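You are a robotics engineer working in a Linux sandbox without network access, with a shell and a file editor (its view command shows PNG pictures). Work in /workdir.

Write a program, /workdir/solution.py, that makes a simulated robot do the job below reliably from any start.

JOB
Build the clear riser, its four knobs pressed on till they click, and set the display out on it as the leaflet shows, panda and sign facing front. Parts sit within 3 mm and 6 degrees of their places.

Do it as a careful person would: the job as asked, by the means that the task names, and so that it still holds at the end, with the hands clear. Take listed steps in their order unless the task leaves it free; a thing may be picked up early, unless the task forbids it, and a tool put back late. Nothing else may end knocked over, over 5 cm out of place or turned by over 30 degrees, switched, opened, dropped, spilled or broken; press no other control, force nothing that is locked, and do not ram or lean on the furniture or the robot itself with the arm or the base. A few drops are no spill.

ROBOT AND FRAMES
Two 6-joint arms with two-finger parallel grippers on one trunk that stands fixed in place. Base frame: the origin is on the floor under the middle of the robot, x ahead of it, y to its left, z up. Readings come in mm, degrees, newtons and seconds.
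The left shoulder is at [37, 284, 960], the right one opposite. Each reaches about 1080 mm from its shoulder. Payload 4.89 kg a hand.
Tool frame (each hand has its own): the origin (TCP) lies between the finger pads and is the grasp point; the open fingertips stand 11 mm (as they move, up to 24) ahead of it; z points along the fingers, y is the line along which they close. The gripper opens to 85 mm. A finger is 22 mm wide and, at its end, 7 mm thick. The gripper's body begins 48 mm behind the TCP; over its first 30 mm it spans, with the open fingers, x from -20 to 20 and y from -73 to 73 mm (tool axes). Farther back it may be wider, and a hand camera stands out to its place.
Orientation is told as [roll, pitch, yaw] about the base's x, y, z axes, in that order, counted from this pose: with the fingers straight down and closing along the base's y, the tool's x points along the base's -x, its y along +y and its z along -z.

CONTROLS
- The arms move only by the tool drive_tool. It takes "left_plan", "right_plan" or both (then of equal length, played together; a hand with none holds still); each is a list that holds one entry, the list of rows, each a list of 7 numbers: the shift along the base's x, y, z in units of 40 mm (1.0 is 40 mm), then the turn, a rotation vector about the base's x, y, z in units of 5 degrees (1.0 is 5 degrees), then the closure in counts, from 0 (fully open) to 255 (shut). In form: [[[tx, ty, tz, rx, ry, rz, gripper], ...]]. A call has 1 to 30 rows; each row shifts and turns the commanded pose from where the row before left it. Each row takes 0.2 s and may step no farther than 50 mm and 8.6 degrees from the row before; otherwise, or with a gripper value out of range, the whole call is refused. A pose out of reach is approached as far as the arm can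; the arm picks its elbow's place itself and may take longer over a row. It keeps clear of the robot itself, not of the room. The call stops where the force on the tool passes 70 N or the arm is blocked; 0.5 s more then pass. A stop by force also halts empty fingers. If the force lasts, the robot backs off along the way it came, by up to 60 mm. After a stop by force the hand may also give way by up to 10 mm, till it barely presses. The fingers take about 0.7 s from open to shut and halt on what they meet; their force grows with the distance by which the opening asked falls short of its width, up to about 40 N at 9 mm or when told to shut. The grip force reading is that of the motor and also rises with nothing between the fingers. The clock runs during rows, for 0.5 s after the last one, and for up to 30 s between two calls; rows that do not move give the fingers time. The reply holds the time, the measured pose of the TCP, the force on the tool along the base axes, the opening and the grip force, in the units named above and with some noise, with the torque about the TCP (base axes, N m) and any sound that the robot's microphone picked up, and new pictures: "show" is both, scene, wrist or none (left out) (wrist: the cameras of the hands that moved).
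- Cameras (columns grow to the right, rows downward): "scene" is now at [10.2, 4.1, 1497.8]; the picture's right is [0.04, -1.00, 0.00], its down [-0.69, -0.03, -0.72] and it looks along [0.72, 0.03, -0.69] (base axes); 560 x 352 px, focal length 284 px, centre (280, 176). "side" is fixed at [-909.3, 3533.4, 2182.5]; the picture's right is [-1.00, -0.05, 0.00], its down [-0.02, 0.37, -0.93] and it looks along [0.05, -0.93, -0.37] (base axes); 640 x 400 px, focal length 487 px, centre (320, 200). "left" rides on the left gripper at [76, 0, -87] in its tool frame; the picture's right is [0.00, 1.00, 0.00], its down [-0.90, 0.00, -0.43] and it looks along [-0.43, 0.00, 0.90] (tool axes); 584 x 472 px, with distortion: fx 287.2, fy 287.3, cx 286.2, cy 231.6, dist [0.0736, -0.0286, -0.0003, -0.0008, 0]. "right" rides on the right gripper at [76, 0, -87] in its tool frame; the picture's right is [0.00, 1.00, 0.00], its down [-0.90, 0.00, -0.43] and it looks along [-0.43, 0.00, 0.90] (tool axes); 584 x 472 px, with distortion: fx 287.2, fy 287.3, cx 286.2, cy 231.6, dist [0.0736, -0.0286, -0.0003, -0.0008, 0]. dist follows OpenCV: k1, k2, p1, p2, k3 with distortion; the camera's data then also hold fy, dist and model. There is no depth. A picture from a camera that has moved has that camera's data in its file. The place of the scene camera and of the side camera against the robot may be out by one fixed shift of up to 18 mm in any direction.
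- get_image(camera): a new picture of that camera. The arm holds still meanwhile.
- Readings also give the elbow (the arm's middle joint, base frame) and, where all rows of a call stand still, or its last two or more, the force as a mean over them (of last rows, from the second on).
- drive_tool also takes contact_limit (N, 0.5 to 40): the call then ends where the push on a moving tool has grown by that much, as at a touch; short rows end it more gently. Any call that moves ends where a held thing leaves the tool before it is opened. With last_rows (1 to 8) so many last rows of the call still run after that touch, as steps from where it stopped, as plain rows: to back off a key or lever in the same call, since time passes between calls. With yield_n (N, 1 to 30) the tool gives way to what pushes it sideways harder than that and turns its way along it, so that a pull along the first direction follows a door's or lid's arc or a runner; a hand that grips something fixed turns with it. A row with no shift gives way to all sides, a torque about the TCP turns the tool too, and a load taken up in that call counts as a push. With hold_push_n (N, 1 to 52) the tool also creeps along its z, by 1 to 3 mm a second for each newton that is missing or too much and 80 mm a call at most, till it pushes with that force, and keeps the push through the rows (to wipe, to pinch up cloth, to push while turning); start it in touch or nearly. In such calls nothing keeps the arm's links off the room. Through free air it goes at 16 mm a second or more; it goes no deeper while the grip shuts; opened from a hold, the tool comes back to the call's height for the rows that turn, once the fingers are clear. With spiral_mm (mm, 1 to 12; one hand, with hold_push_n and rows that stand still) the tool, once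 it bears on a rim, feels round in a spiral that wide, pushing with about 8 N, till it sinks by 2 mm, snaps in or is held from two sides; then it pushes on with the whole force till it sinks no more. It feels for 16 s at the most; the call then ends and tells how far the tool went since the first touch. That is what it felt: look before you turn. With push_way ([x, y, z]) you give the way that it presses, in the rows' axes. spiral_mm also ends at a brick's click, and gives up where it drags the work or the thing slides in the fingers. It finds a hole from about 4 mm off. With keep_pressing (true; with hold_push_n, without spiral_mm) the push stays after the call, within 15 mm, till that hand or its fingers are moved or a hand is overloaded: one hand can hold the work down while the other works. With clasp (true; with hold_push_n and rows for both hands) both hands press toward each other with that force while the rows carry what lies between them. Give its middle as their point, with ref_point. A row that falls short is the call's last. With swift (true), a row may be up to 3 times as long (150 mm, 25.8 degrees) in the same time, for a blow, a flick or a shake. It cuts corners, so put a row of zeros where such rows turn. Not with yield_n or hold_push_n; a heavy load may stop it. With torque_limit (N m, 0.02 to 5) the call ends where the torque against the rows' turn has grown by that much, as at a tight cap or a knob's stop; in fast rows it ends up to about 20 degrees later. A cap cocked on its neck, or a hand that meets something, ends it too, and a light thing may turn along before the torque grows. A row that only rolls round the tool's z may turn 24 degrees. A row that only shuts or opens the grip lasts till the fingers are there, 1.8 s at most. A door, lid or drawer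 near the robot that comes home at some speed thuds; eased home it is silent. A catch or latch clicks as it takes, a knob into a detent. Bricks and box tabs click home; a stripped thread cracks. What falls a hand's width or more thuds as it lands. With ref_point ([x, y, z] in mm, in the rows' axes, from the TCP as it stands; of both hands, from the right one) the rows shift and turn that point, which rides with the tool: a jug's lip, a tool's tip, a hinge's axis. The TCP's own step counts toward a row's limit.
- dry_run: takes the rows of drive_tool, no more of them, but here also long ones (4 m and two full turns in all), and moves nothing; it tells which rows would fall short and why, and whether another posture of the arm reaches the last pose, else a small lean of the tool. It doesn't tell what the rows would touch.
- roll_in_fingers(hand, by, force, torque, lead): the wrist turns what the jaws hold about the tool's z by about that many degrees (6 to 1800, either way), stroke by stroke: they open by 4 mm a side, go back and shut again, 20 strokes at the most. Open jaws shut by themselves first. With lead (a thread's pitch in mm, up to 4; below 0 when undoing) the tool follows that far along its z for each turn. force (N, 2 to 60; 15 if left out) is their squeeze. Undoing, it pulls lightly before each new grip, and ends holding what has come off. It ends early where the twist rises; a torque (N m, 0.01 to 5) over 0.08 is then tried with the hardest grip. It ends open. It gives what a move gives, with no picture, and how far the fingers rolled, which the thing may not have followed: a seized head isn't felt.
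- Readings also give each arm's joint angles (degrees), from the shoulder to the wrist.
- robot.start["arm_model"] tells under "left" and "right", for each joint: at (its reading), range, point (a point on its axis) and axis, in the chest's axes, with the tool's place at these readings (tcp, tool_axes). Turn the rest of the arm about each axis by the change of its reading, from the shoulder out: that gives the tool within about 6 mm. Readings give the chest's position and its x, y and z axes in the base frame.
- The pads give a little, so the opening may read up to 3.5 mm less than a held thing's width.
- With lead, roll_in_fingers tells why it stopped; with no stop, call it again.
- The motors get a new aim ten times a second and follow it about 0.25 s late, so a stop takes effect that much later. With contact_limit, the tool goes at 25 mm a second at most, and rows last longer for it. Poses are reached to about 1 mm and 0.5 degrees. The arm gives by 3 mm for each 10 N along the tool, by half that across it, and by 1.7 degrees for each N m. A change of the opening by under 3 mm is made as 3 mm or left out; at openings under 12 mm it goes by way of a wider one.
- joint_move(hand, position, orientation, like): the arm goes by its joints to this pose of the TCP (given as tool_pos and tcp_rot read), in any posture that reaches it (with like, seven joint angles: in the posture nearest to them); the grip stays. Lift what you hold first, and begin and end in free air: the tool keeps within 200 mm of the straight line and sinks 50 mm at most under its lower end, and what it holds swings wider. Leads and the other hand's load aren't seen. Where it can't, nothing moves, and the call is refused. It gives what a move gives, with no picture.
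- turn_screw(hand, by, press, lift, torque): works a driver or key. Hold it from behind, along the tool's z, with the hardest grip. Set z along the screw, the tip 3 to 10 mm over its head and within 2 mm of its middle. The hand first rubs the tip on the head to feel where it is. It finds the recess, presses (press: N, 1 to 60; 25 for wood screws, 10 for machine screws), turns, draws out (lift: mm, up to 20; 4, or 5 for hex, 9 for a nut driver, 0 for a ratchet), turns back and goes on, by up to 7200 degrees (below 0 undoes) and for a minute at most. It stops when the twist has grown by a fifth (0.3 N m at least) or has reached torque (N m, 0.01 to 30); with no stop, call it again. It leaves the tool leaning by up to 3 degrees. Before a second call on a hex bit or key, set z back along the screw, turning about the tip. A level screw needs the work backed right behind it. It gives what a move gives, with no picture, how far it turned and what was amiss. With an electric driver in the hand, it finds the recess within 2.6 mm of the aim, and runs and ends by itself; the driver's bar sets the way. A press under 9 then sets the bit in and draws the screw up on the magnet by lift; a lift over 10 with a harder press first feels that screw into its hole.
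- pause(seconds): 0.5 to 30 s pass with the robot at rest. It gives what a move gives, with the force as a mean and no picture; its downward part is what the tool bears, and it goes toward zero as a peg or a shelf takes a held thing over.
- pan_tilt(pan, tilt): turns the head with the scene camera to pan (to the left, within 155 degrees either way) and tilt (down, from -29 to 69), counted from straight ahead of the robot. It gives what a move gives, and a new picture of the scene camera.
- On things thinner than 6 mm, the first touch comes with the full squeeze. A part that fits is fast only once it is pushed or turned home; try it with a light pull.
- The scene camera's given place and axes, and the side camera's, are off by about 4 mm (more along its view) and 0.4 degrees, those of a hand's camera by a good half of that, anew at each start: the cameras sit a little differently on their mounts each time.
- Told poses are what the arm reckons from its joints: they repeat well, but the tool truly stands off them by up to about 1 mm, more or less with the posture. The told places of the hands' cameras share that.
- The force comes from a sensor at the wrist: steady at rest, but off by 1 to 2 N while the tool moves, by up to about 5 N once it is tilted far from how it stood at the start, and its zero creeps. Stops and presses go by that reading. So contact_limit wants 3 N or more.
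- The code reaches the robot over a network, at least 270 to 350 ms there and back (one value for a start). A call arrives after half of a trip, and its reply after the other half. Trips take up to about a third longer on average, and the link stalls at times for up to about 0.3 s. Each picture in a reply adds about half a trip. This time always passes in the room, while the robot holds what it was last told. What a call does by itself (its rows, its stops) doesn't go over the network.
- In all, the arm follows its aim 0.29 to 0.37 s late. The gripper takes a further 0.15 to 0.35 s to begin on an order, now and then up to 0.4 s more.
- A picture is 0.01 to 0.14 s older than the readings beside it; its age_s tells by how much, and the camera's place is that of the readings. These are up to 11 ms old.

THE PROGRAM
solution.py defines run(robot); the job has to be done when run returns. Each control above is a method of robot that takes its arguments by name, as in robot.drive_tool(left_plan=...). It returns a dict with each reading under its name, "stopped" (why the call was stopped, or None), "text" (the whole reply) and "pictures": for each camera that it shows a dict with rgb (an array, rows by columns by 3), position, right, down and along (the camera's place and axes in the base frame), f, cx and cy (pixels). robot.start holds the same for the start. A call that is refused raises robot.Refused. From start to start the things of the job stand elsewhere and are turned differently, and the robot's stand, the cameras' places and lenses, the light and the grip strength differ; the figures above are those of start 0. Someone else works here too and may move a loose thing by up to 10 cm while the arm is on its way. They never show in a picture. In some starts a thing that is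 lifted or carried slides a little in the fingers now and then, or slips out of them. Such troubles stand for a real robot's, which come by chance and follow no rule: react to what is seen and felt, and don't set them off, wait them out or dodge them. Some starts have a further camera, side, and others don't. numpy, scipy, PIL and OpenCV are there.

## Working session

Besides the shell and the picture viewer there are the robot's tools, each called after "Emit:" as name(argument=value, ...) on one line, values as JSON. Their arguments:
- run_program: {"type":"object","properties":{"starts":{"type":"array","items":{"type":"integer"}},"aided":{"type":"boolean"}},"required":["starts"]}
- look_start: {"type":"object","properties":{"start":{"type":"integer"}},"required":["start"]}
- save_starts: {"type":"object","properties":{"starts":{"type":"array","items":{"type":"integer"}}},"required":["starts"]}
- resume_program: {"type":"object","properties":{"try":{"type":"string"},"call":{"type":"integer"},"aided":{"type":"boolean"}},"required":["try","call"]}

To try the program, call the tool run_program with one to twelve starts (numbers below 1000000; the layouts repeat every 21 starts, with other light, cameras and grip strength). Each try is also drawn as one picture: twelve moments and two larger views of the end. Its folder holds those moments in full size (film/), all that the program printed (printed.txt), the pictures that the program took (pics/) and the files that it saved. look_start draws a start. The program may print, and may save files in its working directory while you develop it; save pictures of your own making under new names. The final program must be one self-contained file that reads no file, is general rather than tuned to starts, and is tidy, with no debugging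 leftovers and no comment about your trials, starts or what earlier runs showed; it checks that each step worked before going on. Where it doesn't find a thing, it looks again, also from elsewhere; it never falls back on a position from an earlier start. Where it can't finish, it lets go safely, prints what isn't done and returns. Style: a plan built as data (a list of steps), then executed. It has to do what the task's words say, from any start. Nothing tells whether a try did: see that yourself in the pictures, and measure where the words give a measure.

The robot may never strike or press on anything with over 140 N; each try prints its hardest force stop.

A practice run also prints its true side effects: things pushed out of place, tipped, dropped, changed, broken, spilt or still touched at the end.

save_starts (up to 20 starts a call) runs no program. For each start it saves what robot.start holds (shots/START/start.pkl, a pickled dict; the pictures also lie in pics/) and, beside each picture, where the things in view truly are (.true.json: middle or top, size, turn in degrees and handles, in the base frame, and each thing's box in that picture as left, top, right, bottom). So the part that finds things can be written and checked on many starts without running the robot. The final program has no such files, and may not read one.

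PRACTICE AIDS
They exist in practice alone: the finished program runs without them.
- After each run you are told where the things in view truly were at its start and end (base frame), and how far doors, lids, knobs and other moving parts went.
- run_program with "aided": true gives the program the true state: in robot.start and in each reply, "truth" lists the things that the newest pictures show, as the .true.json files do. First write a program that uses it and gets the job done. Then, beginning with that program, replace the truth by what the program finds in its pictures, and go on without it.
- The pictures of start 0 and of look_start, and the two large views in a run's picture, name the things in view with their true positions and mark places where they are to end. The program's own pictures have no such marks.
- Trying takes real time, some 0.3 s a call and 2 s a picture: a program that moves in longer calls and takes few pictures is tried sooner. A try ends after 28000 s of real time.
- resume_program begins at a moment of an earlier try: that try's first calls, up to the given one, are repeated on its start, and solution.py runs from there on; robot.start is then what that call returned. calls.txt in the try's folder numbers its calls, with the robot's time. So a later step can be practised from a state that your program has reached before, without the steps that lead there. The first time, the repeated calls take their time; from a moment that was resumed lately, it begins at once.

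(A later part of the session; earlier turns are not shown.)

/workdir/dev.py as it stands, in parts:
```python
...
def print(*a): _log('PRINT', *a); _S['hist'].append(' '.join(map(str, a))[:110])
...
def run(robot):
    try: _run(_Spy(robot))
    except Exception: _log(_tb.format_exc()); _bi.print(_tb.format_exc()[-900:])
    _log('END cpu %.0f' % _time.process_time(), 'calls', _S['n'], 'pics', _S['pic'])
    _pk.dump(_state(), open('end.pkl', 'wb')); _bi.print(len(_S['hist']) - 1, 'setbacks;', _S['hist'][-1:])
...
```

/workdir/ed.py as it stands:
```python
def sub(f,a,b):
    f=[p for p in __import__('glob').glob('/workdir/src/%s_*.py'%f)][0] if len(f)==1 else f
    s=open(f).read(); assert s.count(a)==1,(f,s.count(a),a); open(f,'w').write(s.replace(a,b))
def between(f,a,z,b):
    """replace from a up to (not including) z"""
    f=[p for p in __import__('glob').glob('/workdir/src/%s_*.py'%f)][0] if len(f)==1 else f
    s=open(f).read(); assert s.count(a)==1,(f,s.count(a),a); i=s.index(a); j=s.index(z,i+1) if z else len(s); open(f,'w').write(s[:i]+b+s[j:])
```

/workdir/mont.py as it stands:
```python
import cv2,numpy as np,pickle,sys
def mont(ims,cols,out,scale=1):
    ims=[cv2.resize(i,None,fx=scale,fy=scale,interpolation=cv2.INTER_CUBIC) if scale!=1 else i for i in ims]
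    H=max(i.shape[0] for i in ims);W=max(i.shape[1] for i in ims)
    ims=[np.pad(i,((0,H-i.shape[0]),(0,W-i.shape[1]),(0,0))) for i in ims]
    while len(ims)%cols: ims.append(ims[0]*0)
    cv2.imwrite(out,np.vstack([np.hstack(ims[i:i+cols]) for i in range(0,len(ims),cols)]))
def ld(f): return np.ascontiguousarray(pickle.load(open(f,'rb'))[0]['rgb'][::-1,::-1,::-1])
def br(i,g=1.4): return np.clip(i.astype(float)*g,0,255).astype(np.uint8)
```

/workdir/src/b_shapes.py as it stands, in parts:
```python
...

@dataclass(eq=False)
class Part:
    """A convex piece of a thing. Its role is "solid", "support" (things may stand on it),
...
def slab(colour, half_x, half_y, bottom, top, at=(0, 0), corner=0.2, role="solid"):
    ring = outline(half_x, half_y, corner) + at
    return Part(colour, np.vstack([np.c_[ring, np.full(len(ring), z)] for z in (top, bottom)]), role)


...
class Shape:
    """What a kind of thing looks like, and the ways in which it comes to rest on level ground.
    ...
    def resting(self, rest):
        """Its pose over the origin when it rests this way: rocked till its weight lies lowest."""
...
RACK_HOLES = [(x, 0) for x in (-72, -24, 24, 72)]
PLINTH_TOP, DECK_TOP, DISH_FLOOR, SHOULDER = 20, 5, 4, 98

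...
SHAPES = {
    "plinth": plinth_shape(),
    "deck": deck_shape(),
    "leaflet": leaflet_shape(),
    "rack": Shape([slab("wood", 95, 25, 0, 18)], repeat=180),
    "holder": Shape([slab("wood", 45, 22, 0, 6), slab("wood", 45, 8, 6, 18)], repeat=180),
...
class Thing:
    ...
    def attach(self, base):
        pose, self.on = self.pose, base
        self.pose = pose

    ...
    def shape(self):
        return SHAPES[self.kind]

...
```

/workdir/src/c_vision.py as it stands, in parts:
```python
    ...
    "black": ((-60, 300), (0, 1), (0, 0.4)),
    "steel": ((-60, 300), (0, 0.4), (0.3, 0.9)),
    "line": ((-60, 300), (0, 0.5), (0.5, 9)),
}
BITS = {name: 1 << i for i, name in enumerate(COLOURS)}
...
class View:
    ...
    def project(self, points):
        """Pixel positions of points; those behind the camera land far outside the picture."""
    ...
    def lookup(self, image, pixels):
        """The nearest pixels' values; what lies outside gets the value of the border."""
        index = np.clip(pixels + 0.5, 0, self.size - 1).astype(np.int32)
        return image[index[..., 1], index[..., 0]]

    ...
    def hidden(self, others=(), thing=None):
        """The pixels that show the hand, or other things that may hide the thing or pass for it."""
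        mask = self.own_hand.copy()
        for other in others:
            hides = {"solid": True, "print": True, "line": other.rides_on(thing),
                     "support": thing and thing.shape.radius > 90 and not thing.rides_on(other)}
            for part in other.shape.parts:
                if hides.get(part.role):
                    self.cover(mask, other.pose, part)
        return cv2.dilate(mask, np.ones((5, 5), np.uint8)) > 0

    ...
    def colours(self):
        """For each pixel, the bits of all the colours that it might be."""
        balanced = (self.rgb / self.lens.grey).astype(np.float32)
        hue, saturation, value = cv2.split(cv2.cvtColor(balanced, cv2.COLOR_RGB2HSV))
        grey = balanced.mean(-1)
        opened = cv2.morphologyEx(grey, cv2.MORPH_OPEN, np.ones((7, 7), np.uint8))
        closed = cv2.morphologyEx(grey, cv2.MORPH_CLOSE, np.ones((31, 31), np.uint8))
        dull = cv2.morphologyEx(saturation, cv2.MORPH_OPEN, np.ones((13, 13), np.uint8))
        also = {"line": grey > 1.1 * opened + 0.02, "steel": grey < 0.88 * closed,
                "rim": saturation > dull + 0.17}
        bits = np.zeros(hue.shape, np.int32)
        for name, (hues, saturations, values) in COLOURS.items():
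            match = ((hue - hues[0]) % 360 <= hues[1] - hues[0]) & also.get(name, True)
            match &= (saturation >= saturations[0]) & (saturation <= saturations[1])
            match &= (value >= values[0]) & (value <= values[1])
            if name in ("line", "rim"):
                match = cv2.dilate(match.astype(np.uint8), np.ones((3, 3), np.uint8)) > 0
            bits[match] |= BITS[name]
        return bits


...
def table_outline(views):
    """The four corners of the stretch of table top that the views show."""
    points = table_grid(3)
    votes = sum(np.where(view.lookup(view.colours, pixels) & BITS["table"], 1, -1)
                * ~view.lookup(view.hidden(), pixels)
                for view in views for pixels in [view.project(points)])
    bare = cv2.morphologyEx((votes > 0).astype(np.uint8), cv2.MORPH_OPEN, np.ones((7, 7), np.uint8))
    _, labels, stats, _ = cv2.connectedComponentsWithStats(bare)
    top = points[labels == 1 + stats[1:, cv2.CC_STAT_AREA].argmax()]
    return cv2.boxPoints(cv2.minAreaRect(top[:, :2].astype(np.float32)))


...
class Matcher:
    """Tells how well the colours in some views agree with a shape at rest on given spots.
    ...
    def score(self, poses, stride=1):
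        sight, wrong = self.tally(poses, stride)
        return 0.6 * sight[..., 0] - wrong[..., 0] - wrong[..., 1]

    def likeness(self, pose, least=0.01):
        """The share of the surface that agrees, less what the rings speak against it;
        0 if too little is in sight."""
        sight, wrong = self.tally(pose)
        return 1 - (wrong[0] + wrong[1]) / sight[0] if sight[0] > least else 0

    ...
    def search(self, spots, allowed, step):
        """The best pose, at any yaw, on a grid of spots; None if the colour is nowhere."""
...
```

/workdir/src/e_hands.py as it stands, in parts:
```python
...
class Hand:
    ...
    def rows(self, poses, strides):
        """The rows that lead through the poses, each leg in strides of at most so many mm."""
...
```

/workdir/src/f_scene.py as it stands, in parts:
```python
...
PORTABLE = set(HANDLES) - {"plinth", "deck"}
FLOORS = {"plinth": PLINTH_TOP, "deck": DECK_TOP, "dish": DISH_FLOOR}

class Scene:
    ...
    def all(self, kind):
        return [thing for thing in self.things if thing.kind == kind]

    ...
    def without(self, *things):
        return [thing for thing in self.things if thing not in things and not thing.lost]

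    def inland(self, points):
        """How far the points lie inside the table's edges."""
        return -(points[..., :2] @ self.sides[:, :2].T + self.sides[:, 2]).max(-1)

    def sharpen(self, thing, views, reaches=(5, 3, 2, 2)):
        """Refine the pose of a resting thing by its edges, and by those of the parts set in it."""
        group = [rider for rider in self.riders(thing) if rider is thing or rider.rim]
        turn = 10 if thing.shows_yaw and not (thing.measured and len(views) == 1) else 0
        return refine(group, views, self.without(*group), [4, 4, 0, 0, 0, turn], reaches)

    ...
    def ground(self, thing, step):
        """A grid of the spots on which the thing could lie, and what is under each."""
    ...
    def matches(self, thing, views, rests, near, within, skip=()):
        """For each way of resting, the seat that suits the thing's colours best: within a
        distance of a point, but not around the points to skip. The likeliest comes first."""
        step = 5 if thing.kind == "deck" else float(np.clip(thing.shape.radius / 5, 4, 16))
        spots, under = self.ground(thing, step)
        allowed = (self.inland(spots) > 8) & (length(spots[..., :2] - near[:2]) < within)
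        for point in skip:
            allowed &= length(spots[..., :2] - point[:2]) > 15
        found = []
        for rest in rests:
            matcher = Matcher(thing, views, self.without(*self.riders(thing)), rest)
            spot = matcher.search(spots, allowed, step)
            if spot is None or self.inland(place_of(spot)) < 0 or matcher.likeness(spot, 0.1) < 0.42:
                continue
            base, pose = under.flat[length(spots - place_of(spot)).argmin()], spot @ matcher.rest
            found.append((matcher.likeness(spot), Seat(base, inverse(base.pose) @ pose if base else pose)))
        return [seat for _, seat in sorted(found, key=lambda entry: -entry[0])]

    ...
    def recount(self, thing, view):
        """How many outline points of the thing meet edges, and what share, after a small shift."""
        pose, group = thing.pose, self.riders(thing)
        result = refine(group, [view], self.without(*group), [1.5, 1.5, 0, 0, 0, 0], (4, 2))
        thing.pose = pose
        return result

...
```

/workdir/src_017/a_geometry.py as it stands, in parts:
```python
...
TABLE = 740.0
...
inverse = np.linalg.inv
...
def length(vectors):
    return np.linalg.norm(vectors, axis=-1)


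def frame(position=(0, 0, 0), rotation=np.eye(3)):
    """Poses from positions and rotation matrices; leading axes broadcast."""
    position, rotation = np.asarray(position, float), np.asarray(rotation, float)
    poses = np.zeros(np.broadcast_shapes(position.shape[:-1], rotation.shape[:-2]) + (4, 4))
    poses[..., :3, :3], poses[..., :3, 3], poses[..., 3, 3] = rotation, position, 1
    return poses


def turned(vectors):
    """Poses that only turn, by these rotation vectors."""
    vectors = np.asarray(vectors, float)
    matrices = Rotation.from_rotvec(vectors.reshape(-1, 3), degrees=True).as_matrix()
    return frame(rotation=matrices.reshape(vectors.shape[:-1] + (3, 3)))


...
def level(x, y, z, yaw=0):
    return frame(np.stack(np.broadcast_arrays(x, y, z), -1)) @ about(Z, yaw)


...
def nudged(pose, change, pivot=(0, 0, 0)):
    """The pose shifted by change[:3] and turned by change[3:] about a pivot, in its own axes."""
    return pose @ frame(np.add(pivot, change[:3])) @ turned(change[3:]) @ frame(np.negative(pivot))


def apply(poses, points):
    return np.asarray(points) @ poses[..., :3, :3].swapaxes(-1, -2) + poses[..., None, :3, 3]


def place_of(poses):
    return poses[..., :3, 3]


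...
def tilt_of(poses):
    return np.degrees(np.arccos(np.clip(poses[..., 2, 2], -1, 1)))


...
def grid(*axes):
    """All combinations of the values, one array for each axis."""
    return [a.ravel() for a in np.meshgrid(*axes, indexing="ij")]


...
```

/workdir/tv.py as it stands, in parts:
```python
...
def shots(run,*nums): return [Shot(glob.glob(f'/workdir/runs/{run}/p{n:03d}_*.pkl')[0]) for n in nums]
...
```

```bash
cd /workdir && sed -i 's/_bi.print(_tb.format_exc()\[-900:\])/_bi.print(_tb.format_exc()[-160:])/' dev.py && for s in 0 2 6 7 9 10; do echo "== $s"; grep -E "STEP (lay|stand)|LAID|PRINT|plan post|hold_push|identify" runs/022_start$s/log.txt | grep -v GRADE | sed -E 's/ +/ /g; s/ call [0-9]+//; s/#[0-9]+ //; s/\| lean/>/g' | cut -c1-175 | grep -v "STEP" | awk '!/plan post upright/ || 1' | grep -v "plan post upright" | head -24; done
```

```text
== 0
 187.5 PRINT lay: the post slipped out of the fingers; trying again
 270.3 LAID [780. 400. 747.5] az 69 [778.0, 401.0, 748.0] -21.0 90
 370.2 LAID [810. 360. 747.5] az 52 [809.0, 362.0, 748.0] -40.0 90
 370.2 plan post lying 45 [772.6 318.6 747.5] -> [ 869.5 -112.7 747. ] L c9.9 w15 o30 > 40 roll 30 spare 53 > 50 roll 22 spare 90 0.8s
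 402.4 l 5 d [0. 0. 0.] g 249 {'hold_push_n': 8} -> [850.2, -112.5, 810.7] F [0.6, -0.2, 0.8] w 14.8 39.7 
 472.8 LAID [880. 390. 747.5] az 128 [880.0, 390.0, 754.0] 0.0 81
 472.8 plan post lying 45 [757.7 348.1 747.5] -> [794.4 213.8 747. ] L c9.7 w15 o30 > 45 roll 39 spare 114 > 45 roll 36 spare 268 0.4s
== 2
 245.5 LAID [820. 330. 747.5] az 116 [820.0, 329.0, 747.0] 26.0 90
 342.8 LAID [710. 310. 747.5] az -29 [704.0, 298.0, 748.0] 61.0 90
 342.8 plan post lying 90 [654.5 325.5 747.5] -> [ 877. -193.5 747. ] L c28.0 w15 o30 > 35 roll 160 spare 106 > 55 roll 139 spare 41 0.9s
 444.9 LAID [680. 390. 747.5] az 5 [679.0, 401.0, 748.0] 94.0 90
 444.9 plan post lying 45 [844.8 278.1 747.5] -> [805. 132.5 747. ] L c10.4 w15 o30 > 40 roll -77 spare 238 > 50 roll -74 spare 82 0.8s
== 6
 240.4 LAID [880. 440. 747.5] az -122 [880.0, 440.0, 747.0] 149.0 90
 343.7 LAID [670. 280. 747.5] az -164 [670.0, 283.0, 747.0] 106.0 90
 343.7 plan post lying 0 [724.5 298.6 747.5] -> [ 882.3 -173.9 747. ] R c10.0 w15 o30 > 40 roll 24 spare 107 > 50 roll 59 spare 39 0.9s
 459.5 LAID [760. 360. 747.5] az -20 [760.0, 361.0, 747.0] -110.0 90
 459.5 plan post lying 90 [706.8 380.4 747.5] -> [803.2 151.6 747. ] L c9.9 w15 o30 > 40 roll -17 spare 44 > 50 roll -17 spare 307 0.8s
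 488.5 l 5 d [0. 0. 0.] g 249 {'hold_push_n': 8} -> [787.3, 159.5, 823.0] F [-0.6, -0.5, 7.5] w 14.8 44.1 
 505.0 l 5 d [0. 0. 0.] g 249 {'hold_push_n': 8} -> [786.6, 159.9, 812.2] F [-0.4, 0.3, -0.4] w 14.8 45.3 
== 7
 237.5 LAID [830. 310. 747.5] az -95 [830.0, 311.0, 747.0] 175.0 90
 237.5 plan post lying 90 [834.9 367.4 747.5] -> [875.9 179.7 747. ] L c10.0 w15 o30 > 50 roll -78 spare 114 > 40 roll -77 spare 152 0.6s
 268.2 l 5 d [0. 0. 0.] g 249 {'hold_push_n': 8} -> [871.3, 197.6, 817.4] F [-0.7, 1.1, 0.7] w 14.8 33.8 
 334.7 LAID [820. 350. 747.5] az -46 [829.0, 359.0, 748.0] 44.0 90
 334.7 plan post lying 90 [789.6 399.8 747.5] -> [ 875.5 -146.5 747. ] L c10.3 w15 o30 > 35 roll -38 spare 31 > 55 roll -44 spare 67 0.5s
 360.7 PRINT stand post 2 in the plinth: the post slipped out of the fingers; trying again
 428.5 LAID [1032.3 -292.2 747.5] az 83 [887.0, -137.0, 767.0] 15.0 90
== 9
 259.0 LAID [800. 470. 747.5] az -114 [788.0, 474.0, 748.0] 157.0 90
 286.3 l 5 d [0. 0. 0.] g 246 {'hold_push_n': 8} -> [876.6, 285.5, 818.5] F [-0.8, -0.5, 4.9] w 14.8 31.0 
 358.9 LAID [660. 420. 747.5] az 47 [651.0, 428.0, 748.0] 137.0 90
 358.9 plan post lying 45 [612.4 386.6 747.5] -> [881.2 -40.6 747. ] L c21.1 w15 o30 > 35 roll 22 spare 215 > 55 roll 31 spare 92 0.9s
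 465.2 LAID [830. 360. 747.5] az -145 [828.0, 359.0, 747.0] 125.0 90
 465.2 plan post lying 180 [874.4 391.5 747.5] -> [801.6 285. 747. ] L c9.9 w15 o30 > 35 roll 31 spare 250 > 55 roll 32 spare 48 0.8s
 493.8 l 5 d [0. 0. 0.] g 249 {'hold_push_n': 8} -> [810.9, 300.9, 822.0] F [0.4, -0.3, 6.0] w 14.8 30.9 
 509.8 l 5 d [0. 0. 0.] g 249 {'hold_push_n': 8} -> [810.2, 300.6, 821.9] F [0.5, -0.4, 7.6] w 14.8 30.6 
 517.9 l 5 d [0. 0. 0.] g 249 {'hold_push_n': 10, 'spiral_mm': 5} -> [809.5, 301.9, 808.4] F [0.6, -1.2, 0.4] w 14.8 31.1 the left tool went since the first touch: [-0.8, 1.2,
== 10
 234.6 LAID [770. 440. 747.5] az 66 [781.0, 435.0, 748.0] -24.0 90
 263.7 l 5 d [0. 0. 0.] g 246 {'hold_push_n': 8} -> [877.0, 123.9, 817.7] F [-4.1, 1.8, 9.9] w 14.7 33.8 
 344.8 LAID [930. 440. 747.5] az 110 [918.0, 436.0, 748.0] -160.0 90
```

```bash
cd /workdir && cat > t17.py <<'E'
from tv import *
import re
def sets():
    out=[]
    for d in sorted(glob.glob('runs/022_start*')):
        names=[]
        for l in open(d+'/log.txt'):
            m=re.search(r'look (p\d+)_',l)
            if m: names.append(int(m[1][1:]))
            m=re.search(r'LAID \[(.*?)\] az (-?\d+) \[(.*?)\] (\S+) (\S+)',l)
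            if m:
                c0=np.array(m[1].split(),float); c=np.array(m[3].split(','),float); az=float(m[2]); az+=(float(m[4])+90-az+90)%180-90
                if length(c-c0)<30 and m[5]=='90': out.append((d[5:],names[-7:],c,az))
    return out
def posepost(c,az):
    r=SHAPES['post'].resting('lying 0'); a0=np.degrees(np.arctan2(r[1,2],r[0,2]))
    return level(c[0],c[1],TABLE,az-a0)@r
def strip(v,P,z0=-10,z1=124,h=14,k=4):
    z,y=np.meshgrid(np.arange(z0,z1,1/k),np.arange(-h,h,1/k)); a=P[:3,2]; s=np.cross(a,v.eye-place_of(P)); s/=length(s)
    px=v.project(place_of(P)+z[...,None]*a+y[...,None]*s).astype(np.float32)
    return cv2.remap(v.picture['rgb'][...,::-1].copy(),px[...,0],px[...,1],cv2.INTER_CUBIC)
if __name__=='__main__':
    S=sets(); print(len(S)); rows=[]
    for run,ns,c,az in S[::2][:8]:
        P=posepost(c,az); rows.append(np.hstack([br(strip(s.view,P,k=3.3),1.2) for s in shots(run,*ns[3:])]))
    cv2.imwrite('v/a.png',np.vstack(rows))
E
python t17.py
```

```text
15
```

View /workdir/v/a.png

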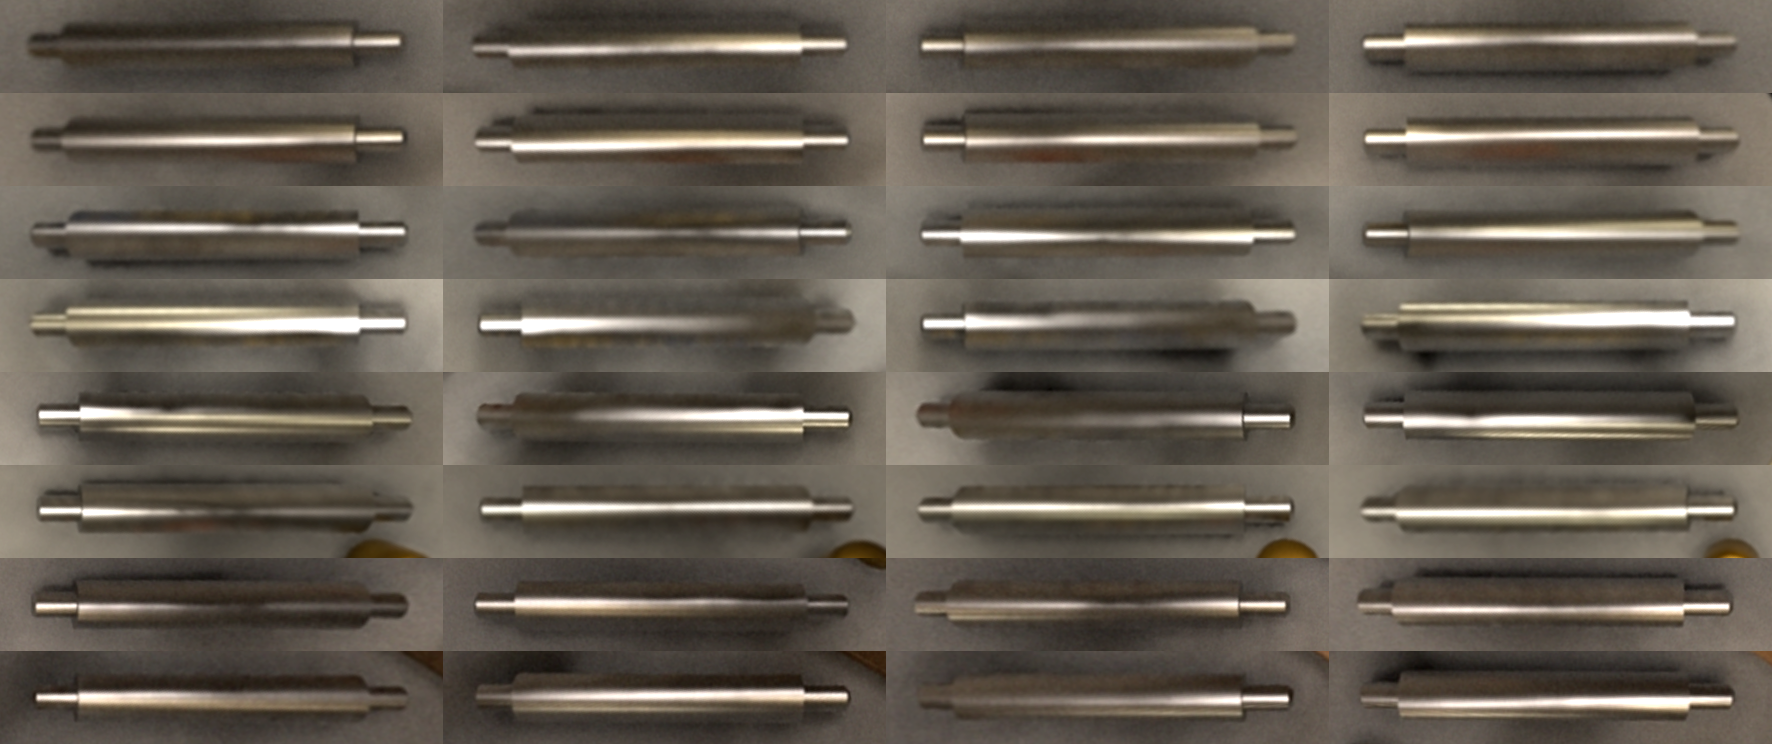

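```bash
cd /workdir && cat > t18.py <<'E'
from t17 import *
rng=np.random.default_rng(0)
for run,ns,c,az in sets():
    S=shots(run,*ns); V=[s.view for s in S[3:]]; sc=S[-1].scene; P=posepost(c,az)
    t=min(sc.all('post'),key=lambda t:length(t.centre-c)); t.attach(None); t.rim=0; out=''
    for k in range(2):
        t.pose=nudged(frame(),[*rng.normal(0,2.5,2),0,0,0,rng.normal(0,3)+180*k],c)@P
        n,sh=sc.sharpen(t,V,(8,5,3)); m=inverse(P)@t.pose; e=apply(m,[t.shape.middle])[0]-t.shape.middle
        own=np.array([sc.recount(t,v) for v in V]); t.pose=nudged(frame(),[0,0,0,0,0,180],apply(t.pose,[(0,0,55.5)])[0])@t.pose
        tw=np.array([sc.recount(t,v) for v in V])
        out+=' | n%d s%.2f e%s a%.1f own %d twin %d'%(n,sh,e[1:].round(1),min(tilt_of(m),180-tilt_of(m)),own[:,0].sum(),tw[:,0].sum())
    print(run[4:],out)
E
python t18.py
```

```text
start0  | n186 s0.24 e[-2.  -0.3] a0.2 own 258 twin 265 | n199 s0.25 e[-2.1 -2.5] a0.0 own 288 twin 251
start0  | n125 s0.21 e[-2.9 -0.3] a1.5 own 161 twin 163 | n125 s0.23 e[-2.2 -2.2] a0.6 own 216 twin 242
start10  | n169 s0.22 e[4.1 0. ] a1.0 own 215 twin 234 | n266 s0.34 e[ 1.  -1.9] a2.0 own 293 twin 282
start10  | n221 s0.28 e[-1.5 -0. ] a1.3 own 291 twin 308 | n200 s0.26 e[-2.7 -2.2] a0.0 own 247 twin 254
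start2  | n281 s0.37 e[-1.6  0.6] a1.6 own 312 twin 324 | n173 s0.23 e[ 2.7 -1.5] a0.1 own 259 twin 267
start2  | n176 s0.24 e[-3.   0.3] a0.6 own 200 twin 191 | n224 s0.30 e[ 2.2 -2. ] a1.3 own 286 twin 309
start2  | n299 s0.39 e[0.3 0.6] a0.5 own 381 twin 374 | n183 s0.24 e[-1.8 -1.2] a3.4 own 244 twin 252
start6  | n338 s0.45 e[0.6 1. ] a0.2 own 451 twin 426 | n158 s0.21 e[-1.7 -0.8] a5.5 own 195 twin 226
start6  | n197 s0.25 e[ 1.1 -6.2] a0.8 own 227 twin 250 | n306 s0.40 e[ 0.8 -1.4] a0.2 own 384 twin 378
start6  | n309 s0.44 e[-0.6  0.5] a0.5 own 428 twin 428 | n321 s0.45 e[-0.6 -1.7] a0.6 own 424 twin 428
start7  | n168 s0.23 e[0.3 0.9] a3.8 own 227 twin 243 | n224 s0.31 e[-1.6 -1.3] a0.5 own 235 twin 244
start7  | n135 s0.18 e[4.7 1.3] a0.1 own 270 twin 276 | n176 s0.24 e[-2.1 -1.1] a2.9 own 247 twin 242
start9  | n154 s0.19 e[ 3.  -0.6] a4.7 own 205 twin 224 | n151 s0.19 e[-0.9  3.3] a2.4 own 179 twin 181
start9  | n177 s0.22 e[3.5 0.8] a0.2 own 244 twin 239 | n199 s0.25 e[-0.3 -1.7] a4.0 own 241 twin 223
start9  | n147 s0.20 e[-5.7 -0.5] a1.2 own 232 twin 239 | n189 s0.26 e[ 2.5 -2.2] a2.9 own 235 twin 197
```

```bash
cd /workdir && python - <<'E'
from ed import *
sub('c','''    "steel": ((-60, 300), (0, 0.4), (0.3, 0.9)),
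''','''    "gleam": ((-60, 300), (0, 0.4), (0.8, 9)),
''')
between('c','''        opened = cv2.morphologyEx(grey''','''        bits = np.zeros(hue.shape''','''        also = {"line": grey > 1.1 * eroded_away(grey, 7) + 0.02,
                "gleam": grey > 1.3 * eroded_away(grey, 13),
                "rim": saturation > eroded_away(saturation, 13) + 0.17}
''')
sub('c','''            if name in ("line", "rim"):
                match = cv2.dilate(match.astype(np.uint8), np.ones((3, 3), np.uint8)) > 0
''','''            if name in also:
                match = cv2.dilate(match.astype(np.uint8), square(9 if name == "gleam" else 3)) > 0
''')
sub('c','''@dataclass
class Lens:''','''def square(size):
    return np.ones((size, size), np.uint8)


def backdrop(image, size):
    """The image without its bright streaks and specks that are narrower than so many pixels."""
    return cv2.morphologyEx(image, cv2.MORPH_OPEN, square(size))


@dataclass
class Lens:''')
s=open('src/c_vision.py').read().replace('eroded_away','backdrop').replace('np.ones((5, 5), np.uint8)','square(5)').replace('cv2.morphologyEx((votes > 0).astype(np.uint8), cv2.MORPH_OPEN, np.ones((7, 7), np.uint8))','backdrop((votes > 0).astype(np.uint8), 7)'); open('src/c_vision.py','w').write(s)
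s=open('src/b_shapes.py').read().replace('"steel"','"gleam"'); open('src/b_shapes.py','w').write(s)
sub('d','np.ones((3, 3), np.uint8)','square(3)')
sub('f','step = 5 if thing.kind == "deck" else','step = 5 if thing.kind in ("deck", "post") else')
E
sed -n '/def colours/,/return bits/p' src/c_vision.py
cat > t19.py <<'E'
from t17 import *
NAT=[('021_start0',(35,36,37),(1057,406,747),82),('021_start2',(33,34,35),(926,139,759),None),('021_start2',(44,45,46),(836,343,748),None),('021_start7',(33,34,35),(819,284,748),125),('021_start9',(33,34,35),(1048,275,747),88),
('021_start10',(33,34,35),(1033,35,748),90),('021_start13',(63,64,65),(823,165,767),None),('021_start16',(38,39,40),(854,276,748),None),('021_start6',(35,36,37),(937,245,805),None)]
if __name__=='__main__':
  for run,ns,c,az in NAT+[(r,n[:3],c,a) for r,n,c,a in sets()]:
    S=shots(run,*ns); V=[s.view for s in S]; sc=S[-1].scene; c=np.array(c,float)
    lost=[t for t in sc.all('post') if t.lost]; t=lost[0] if lost else min(sc.all('post'),key=lambda t:length(t.centre-c))
    last=t.centre; out=''; skip=[]; t0=time.time()
    for k in range(2):
        spots,under=sc.ground(t,5); allowed=(sc.inland(spots)>8)&(length(spots[...,:2]-last[:2])<300)
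        for p in skip: allowed&=length(spots[...,:2]-p[:2])>45
        m=Matcher(t,V,sc.without(t),'lying 0'); spot=m.search(spots,allowed,5)
        if spot is None: break
        P=spot@m.rest; cc=apply(P,[t.shape.middle])[0]; skip.append(cc); a=np.degrees(np.arctan2(P[1,2],P[0,2]))
        out+=' | e%s a%s like %.2f sc %.2f'%((cc-c).round().astype(int),'?' if az is None else '%.0f'%((a-az+90)%180-90),m.likeness(spot,.1),m.score(spot))
    print(run,out,'%.1fs'%(time.time()-t0))
E
python t19.py
```

```text
    def colours(self):
        """For each pixel, the bits of all the colours that it might be."""
        balanced = (self.rgb / self.lens.grey).astype(np.float32)
        hue, saturation, value = cv2.split(cv2.cvtColor(balanced, cv2.COLOR_RGB2HSV))
        grey = balanced.mean(-1)
        also = {"line": grey > 1.1 * backdrop(grey, 7) + 0.02,
                "gleam": grey > 1.3 * backdrop(grey, 13),
                "rim": saturation > backdrop(saturation, 13) + 0.17}
        bits = np.zeros(hue.shape, np.int32)
        for name, (hues, saturations, values) in COLOURS.items():
            match = ((hue - hues[0]) % 360 <= hues[1] - hues[0]) & also.get(name, True)
            match &= (saturation >= saturations[0]) & (saturation <= saturations[1])
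            match &= (value >= values[0]) & (value <= values[1])
            if name in also:
                match = cv2.dilate(match.astype(np.uint8), square(9 if name == "gleam" else 3)) > 0
            bits[match] |= BITS[name]
        return bits
021_start0  | e[-3 -1  0] a3 like 0.83 sc 0.20 | e[  0 -50   0] a14 like 0.72 sc 0.12 1.0s
021_start2  | e[-278 -115   -6] a? like 0.76 sc 0.07 | e[127  63 -12] a? like 0.79 sc 0.04 0.9s
021_start2  | e[-2  2  0] a? like 0.89 sc 0.28 | e[28 -5  0] a? like 0.82 sc 0.18 1.0s
021_start7  | e[1 1 0] a1 like 0.92 sc 0.30 | e[ 24 -33   0] a-0 like 0.57 sc 0.10 1.0s
021_start9  | e[-2 -8  0] a4 like 0.82 sc 0.21 | e[  1 -53   0] a8 like 0.77 sc 0.16 0.8s
021_start10  | e[10 -5  0] a1 like 0.66 sc 0.15 | e[16 56  0] a-14 like 0.53 sc 0.08 0.9s
021_start13  | e[0 3 0] a? like 0.91 sc 0.25 | e[ -8 -27   0] a? like 0.58 sc 0.10 1.0s
021_start16  | e[-1  0  0] a? like 0.93 sc 0.30 | e[12 27  0] a? like 0.90 sc 0.20 0.9s
021_start6  | e[ 79 -29 -58] a? like 0.82 sc 0.23 | e[ 77   4 -58] a? like 0.83 sc 0.23 1.0s
022_start0  | e[-2 -1  0] a2 like 0.75 sc 0.21 | e[-15 -42   0] a4 like 0.50 sc 0.06 0.9s
022_start0  | e[-1  0  0] a-1 like 0.78 sc 0.15 | e[-180 -162    4] a-51 like 0.52 sc 0.06 0.9s
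022_start10  | e[ 1 -1  0] a1 like 0.87 sc 0.27 | e[-15 -40   0] a0 like 0.56 sc 0.09 0.8s
022_start10  | e[-1  2  0] a-0 like 0.73 sc 0.19 | e[ 15 -40   0] a-0 like 0.69 sc 0.11 0.9s
022_start2  | e[1 2 0] a0 like 0.86 sc 0.26 | e[-20  42   0] a-1 like 0.55 sc 0.09 0.9s
022_start2  | e[ 6 -1  0] a2 like 0.63 sc 0.13 | e[ -62 -271    4] a-58 like 0.90 sc 0.12 0.9s
022_start2  | e[-2  1  0] a1 like 0.83 sc 0.27 | e[ 223 -174    0] a57 like 0.00 sc 0.05 0.8s
022_start6  | e[ 0 -3  0] a0 like 0.80 sc 0.24 | e[ 133 -192    0] a28 like 0.87 sc 0.10 0.9s
022_start6  | e[-2 -1  0] a-1 like 0.75 sc 0.21 | e[ -32 -247    6] a74 like 0.66 sc 0.11 0.9s
022_start6  | e[ 251 -115    0] a-71 like 0.83 sc 0.12 | e[258 -59   0] a-84 like 0.77 sc 0.06 1.0s
022_start7  | e[ 2 -1  0] a1 like 0.92 sc 0.30 | e[-190 -179    6] a6 like 0.61 sc 0.10 0.9s
022_start7  | e[6 1 0] a9 like 0.56 sc 0.08 | e[-185 -214    4] a-29 like 0.71 sc 0.04 0.9s
022_start9  | e[1 3 0] a-1 like 0.93 sc 0.32 | e[-13 -34   0] a2 like 0.63 sc 0.12 0.9s
022_start9  | e[-2 -1  0] a-2 like 0.69 sc 0.17 | e[ -12 -202    4] a40 like 0.64 sc 0.15 0.8s
022_start9  | e[ 226 -143    0] a53 like 0.85 sc 0.20 | e[ 226 -108    0] a54 like 0.88 sc 0.19 1.0s
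```

```bash
cd /workdir && python - <<'E'
from ed import *
sub('b','"rack": Shape([slab("wood", 95, 25, 0, 18)], repeat=180),','"rack": Shape([slab("wood", 95, 25, 0, RACK_TOP, role="support")], repeat=180),')
sub('b','PLINTH_TOP, DECK_TOP, DISH_FLOOR, SHOULDER = 20, 5, 4, 98','PLINTH_TOP, RACK_TOP, DECK_TOP, DISH_FLOOR, SHOULDER = 20, 18, 5, 4, 98')
sub('f','FLOORS = {"plinth": PLINTH_TOP, ','FLOORS = {"plinth": PLINTH_TOP, "rack": RACK_TOP, ')
E
cat > t20.py <<'E'
from t19 import *
A=sets(); ims=[]
for run,ns,c in [('021_start2',(33,34,35),(926,139,759)),(A[9][0],A[9][1][:3],A[9][2]),(A[14][0],A[14][1][:3],A[14][2])]:
    for s in shots(run,*ns):
        v=s.view; t=min(s.scene.all('post'),key=lambda t:length(t.centre-c)-1e3*t.lost); im=br(v.picture['rgb'][...,::-1],1.2).copy()
        h=v.hidden(s.scene.without(t),t); g=(v.colours&BITS['gleam'])>0
        e=lambda m:m&~(cv2.erode(m.astype(np.uint8),square(3))>0)
        im[e(h)]=(255,0,255); im[e(g&~h)]=(0,255,0); ims.append(im[::-1,::-1][60:400].copy())
mont(ims,3,'v/a.png')
E
python t20.py && echo ok
```

```text
ok
```

View /workdir/v/a.png

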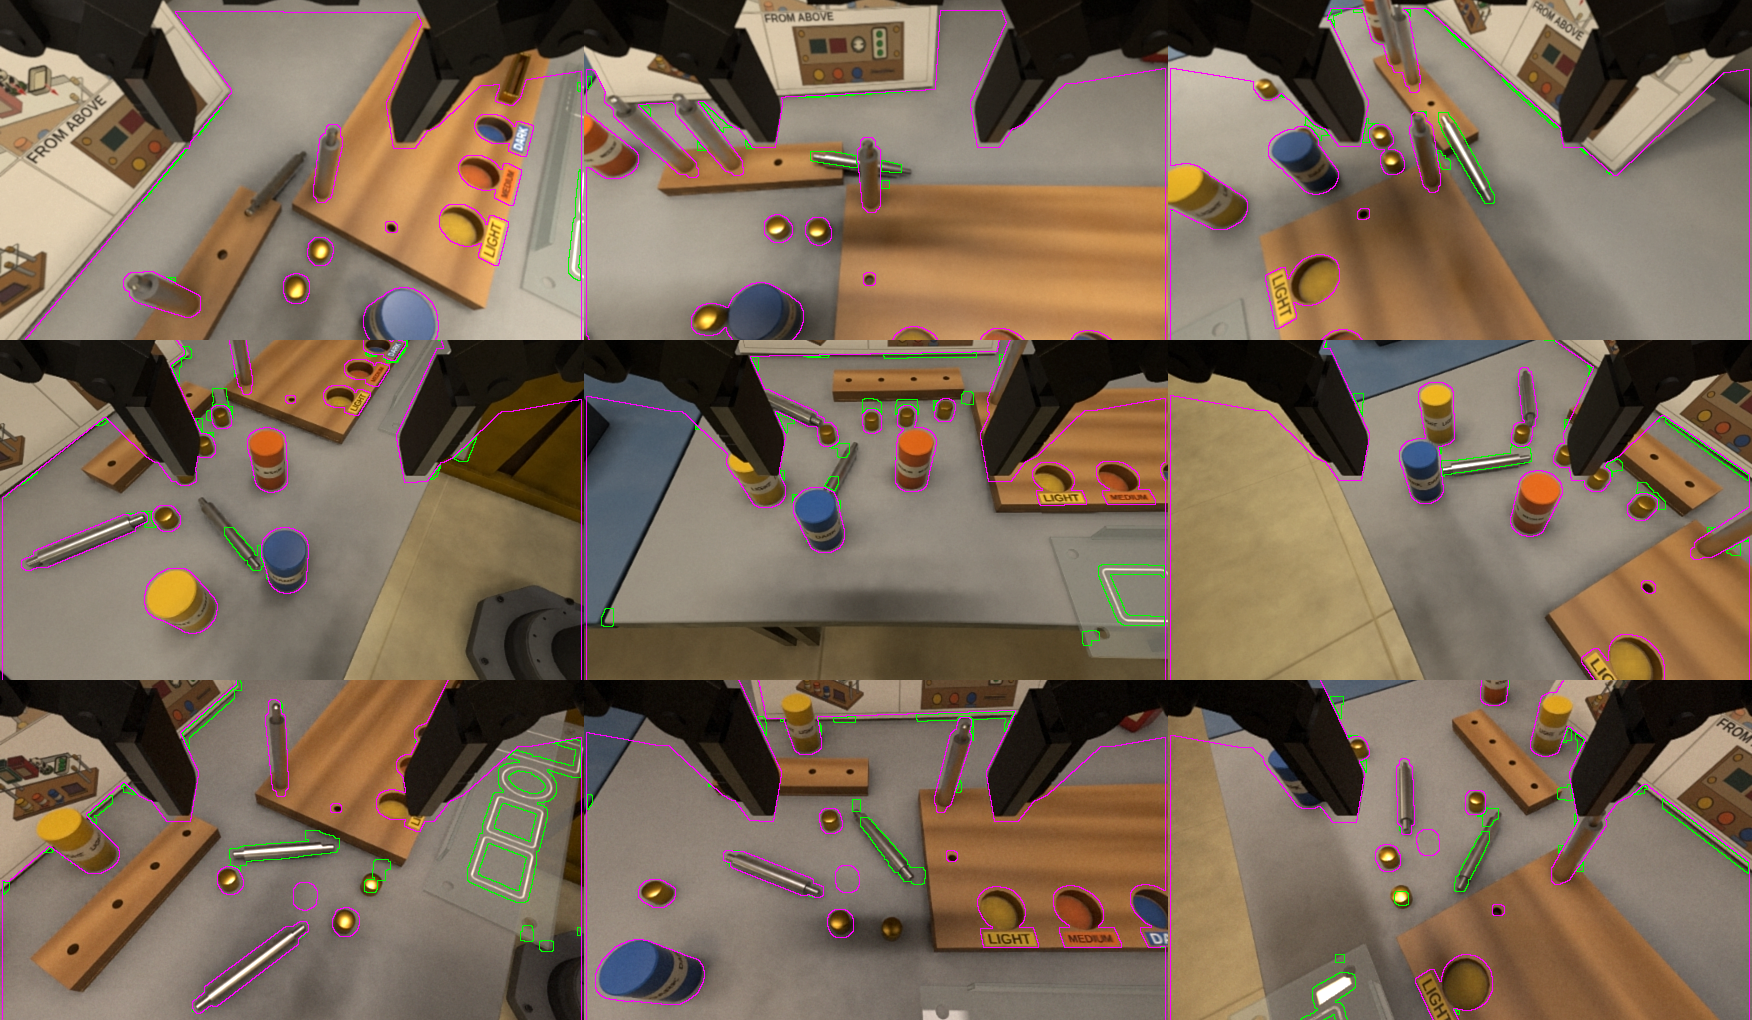

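```bash
cd /workdir && cat > t21.py <<'E'
from t19 import *
def read_post(post, views, others, dbg=None):
    shades=[np.log(v.rgb.mean(-1)+8) for v in views]
    sights=[~v.hidden(others,post) for v in views]
    gleams=[cv2.GaussianBlur((s-backdrop(s,25))*m,(0,0),2) for s,m in zip(shades,sights)]
    def seen(images,poses,points):
        world=apply(poses,points)
        return np.array([v.lookup(im,v.project(world)) for v,im in zip(views,images)])
    z=np.linspace(2,111,23); line=np.c_[np.where(abs(z-55.5)<42,-3.7,-1.8),0*z,z]
    a=np.radians([-40,-20,0,20,40]); arc=np.c_[-np.cos(a),np.sin(a),0*a]
    rings=np.vstack([r*arc+h*Z for r,h in RINGS])
    mid=(0,0,55.5)
    def around(pose,*ranges):
        up,side,along,turn,tilt=grid(*ranges)
        return pose@frame(np.c_[-up,side,along+55.5])@turned(np.c_[turn,tilt,0*up])@frame((0,0,-55.5)),abs(up)+abs(tilt)
    def shine(poses): return seen(gleams,poses,line).mean((0,-1))
    def steps(poses):
        d=abs(seen(shades,poses,rings+DZ*Z)-seen(shades,poses,rings-DZ*Z))*seen(sights,poses,rings)
        return d.reshape(len(views),-1,4,5).mean(-1).mean(0)
    pose=post.pose
    P,c=around(pose,np.arange(0,25,3),np.arange(-12,13,2),0,np.arange(-12,13,2),np.arange(-18,19,3))
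    pose=P[(shine(P)*(1-PRI*c)).argmax()]; flat=c[(shine(P)*(1-PRI*c)).argmax()]
    res=[]
    for flip in (0,180):
        P,_=around(pose,0,0,np.arange(-30,30,.5),flip,0); p=P[steps(P).sum(-1).argmax()]
        for k in (1,.5):
            r=np.array([0,-k,k]); P,c=around(p,r*(flat>0),r,r/2,r,r*(flat>0)); s=steps(P).sum(-1)+LAM*shine(P); p=P[s.argmax()]
        res.append((s.max(),p,steps(p[None])[0],shine(p)))
    res.sort(key=lambda r:-r[0]); post.pose=res[0][1]
    return res
RINGS=[(3.6,0),(7.5,13),(7.5,98),(3.6,112.6)]; DZ=.8; PRI=.004; LAM=2
def trial(run,ns,c,az,k,rng,P0=None):
    S=shots(run,*ns); V=[s.view for s in S]; sc=S[-1].scene; c=np.array(c,float); P=posepost(c,az)
    t=min(sc.all('post'),key=lambda t:length(t.centre-c)); t.attach(None); t.rim=0; t.lost=False
    t.pose=nudged(frame(),[*rng.normal(0,3,2),0,0,0,rng.normal(0,3)+180*k],c)@P
    t0=time.time(); res=read_post(t,V,[o for o in sc.without(t) if o.kind!='leaflet']); m=inverse(P)@t.pose; e=apply(m,[t.shape.middle])[0]-t.shape.middle
    return '%s e%s a%.1f margin %.2f steps %s shine %.2f %.1fs'%('OK ' if m[2,2]>0 else 'BAD',e.round(1),min(tilt_of(m),180-tilt_of(m)),res[0][0]-res[1][0],(res[0][2]*100).astype(int),res[0][3],time.time()-t0)
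if __name__=='__main__':
    rng=np.random.default_rng(0)
    for i,(run,ns,c,az) in enumerate(sets()): print(run[4:],trial(run,ns[3:],c,az,i%2,rng))
    print('leaflet, true:',trial('021_start9',(40,41,42,43),(1048,275,747),88,0,rng))
    for run,ns,c,az in [('021_start2',(36,37,38,39),(1033,215,747),90),('021_start7',(36,37,38,39),(1060,130,747),95),('021_start10',(36,37,38,39),(1036,160,747),90),('021_start13',(66,67,68,69),(1056,225,747),100),('021_start16',(41,42,43,44),(1015,130,747),86),('021_start6',(38,39,40,41),(1019,415,747),90)]:
        print('false',trial(run,ns,c,az,0,rng))
E
python t21.py
```

```text
start0 OK  e[0.  1.  0.5] a0.9 margin 0.01 steps [29 15 12  5] shine 0.71 0.3s
start0 BAD e[ 0.   1.3 -1.8] a0.4 margin 0.04 steps [26 15  5  0] shine 0.65 0.4s
start10 OK  e[ 0.   0.6 27. ] a0.9 margin 0.02 steps [ 8  6 17 37] shine 0.68 0.3s
start10 BAD e[-0.   0.3 24.6] a0.9 margin 0.24 steps [56 41  6  6] shine 0.67 0.3s
start2 OK  e[0.  0.1 0.3] a0.3 margin 0.01 steps [14 13 22 15] shine 0.71 0.4s
start2 OK  e[ 0.  1. -0.] a0.6 margin 0.06 steps [14 22 18 19] shine 0.74 0.4s
start2 BAD e[-0.   1.  -1.4] a0.1 margin 0.02 steps [34 15 18  8] shine 0.65 0.3s
start6 BAD e[-0.   0.1 -0.8] a0.6 margin 0.09 steps [40 21 20  6] shine 0.70 0.3s
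start6 BAD e[ 0.   0.  -1.2] a0.7 margin 0.06 steps [47 24 22  2] shine 0.70 0.4s
start6 OK  e[ 0.  -0.2  0.9] a0.7 margin 0.03 steps [30 20 14 11] shine 0.72 0.3s
start7 BAD e[-0.   0.  -1.1] a0.0 margin 0.03 steps [35 23 22  3] shine 0.73 0.3s
start7 BAD e[-0.  -0.4 -0.8] a0.6 margin 0.00 steps [29 21 28  3] shine 0.73 0.3s
start9 BAD e[ 0.  -0.7 -2.8] a0.1 margin 0.15 steps [42 20 19  3] shine 0.72 0.3s
start9 OK  e[0.6 1.2 0.3] a1.6 margin 0.01 steps [32 23 19 10] shine 0.76 0.3s
start9 OK  e[ 0.  -0.5  0.1] a0.3 margin 0.01 steps [15 23 27 18] shine 0.84 0.3s
leaflet, true: BAD e[0.  1.  0.5] a0.1 margin 0.00 steps [15  8 13 17] shine 0.61 0.3s
false OK  e[ -2.5 -17.7  -0.6] a5.8 margin 0.01 steps [1 7 4 3] shine 0.33 0.3s
false OK  e[-0.  10.3 -4.9] a5.0 margin 0.02 steps [1 4 5 1] shine 0.50 0.3s
false BAD e[-11.4  -8.  -16.5] a3.6 margin 0.01 steps [ 3  1 12  3] shine 0.20 0.3s
false OK  e[ -0.    6.  -17.4] a2.5 margin 0.00 steps [13  1  8  2] shine 0.51 0.3s
false OK  e[ 0.  -4.2 -9.8] a1.3 margin 0.04 steps [30  1  4  1] shine 0.45 0.3s
false BAD e[ 0.  -5.1 10.8] a11.3 margin 0.02 steps [0 1 5 9] shine 0.40 0.3s
```

```bash
cd /workdir && cat > t22.py <<'E'
from t19 import *
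W=900; img=np.full((15*62,2*W,3),255,np.uint8)
for i,(run,ns,c,az) in enumerate(sets()):
    V=[s.view for s in shots(run,*ns[3:])]; P=posepost(c,az)
    for e,(z0,z1,zc) in enumerate([(-8,22,6),(91,121,106)]):
        q=apply(P,[(0,0,zc)])[0]; ang=[np.degrees(np.arcsin((v.eye-q)@P[:3,2]/length(v.eye-q)))*(1 if e else -1) for v in V]
        for j,k in enumerate(np.argsort(ang)[::-1][:2]):
            v=V[k]; z,y=np.meshgrid(np.arange(z0,z1,1/14),np.arange(-7.5,7.5,1/4))
            px=v.project(apply(P,np.c_[np.full(z.size,-3.0),y.ravel(),z.ravel()])).reshape(*z.shape,2).astype(np.float32)
            s=br(cv2.remap(v.picture['rgb'][...,::-1].copy(),px[...,0],px[...,1],cv2.INTER_CUBIC),1.2).copy()
            for zz in ((0,13) if e==0 else (98,113.3)): s[:8,int((zz-z0)*14)]=(0,0,255)
            cv2.putText(s,'%.0f'%ang[k],(2,14),0,.5,(0,255,255)); x=e*W+j*440; img[i*62:i*62+s.shape[0],x:x+s.shape[1]]=s
cv2.imwrite('v/a.png',img)
E
python t22.py && echo ok
```

```text
ok
```

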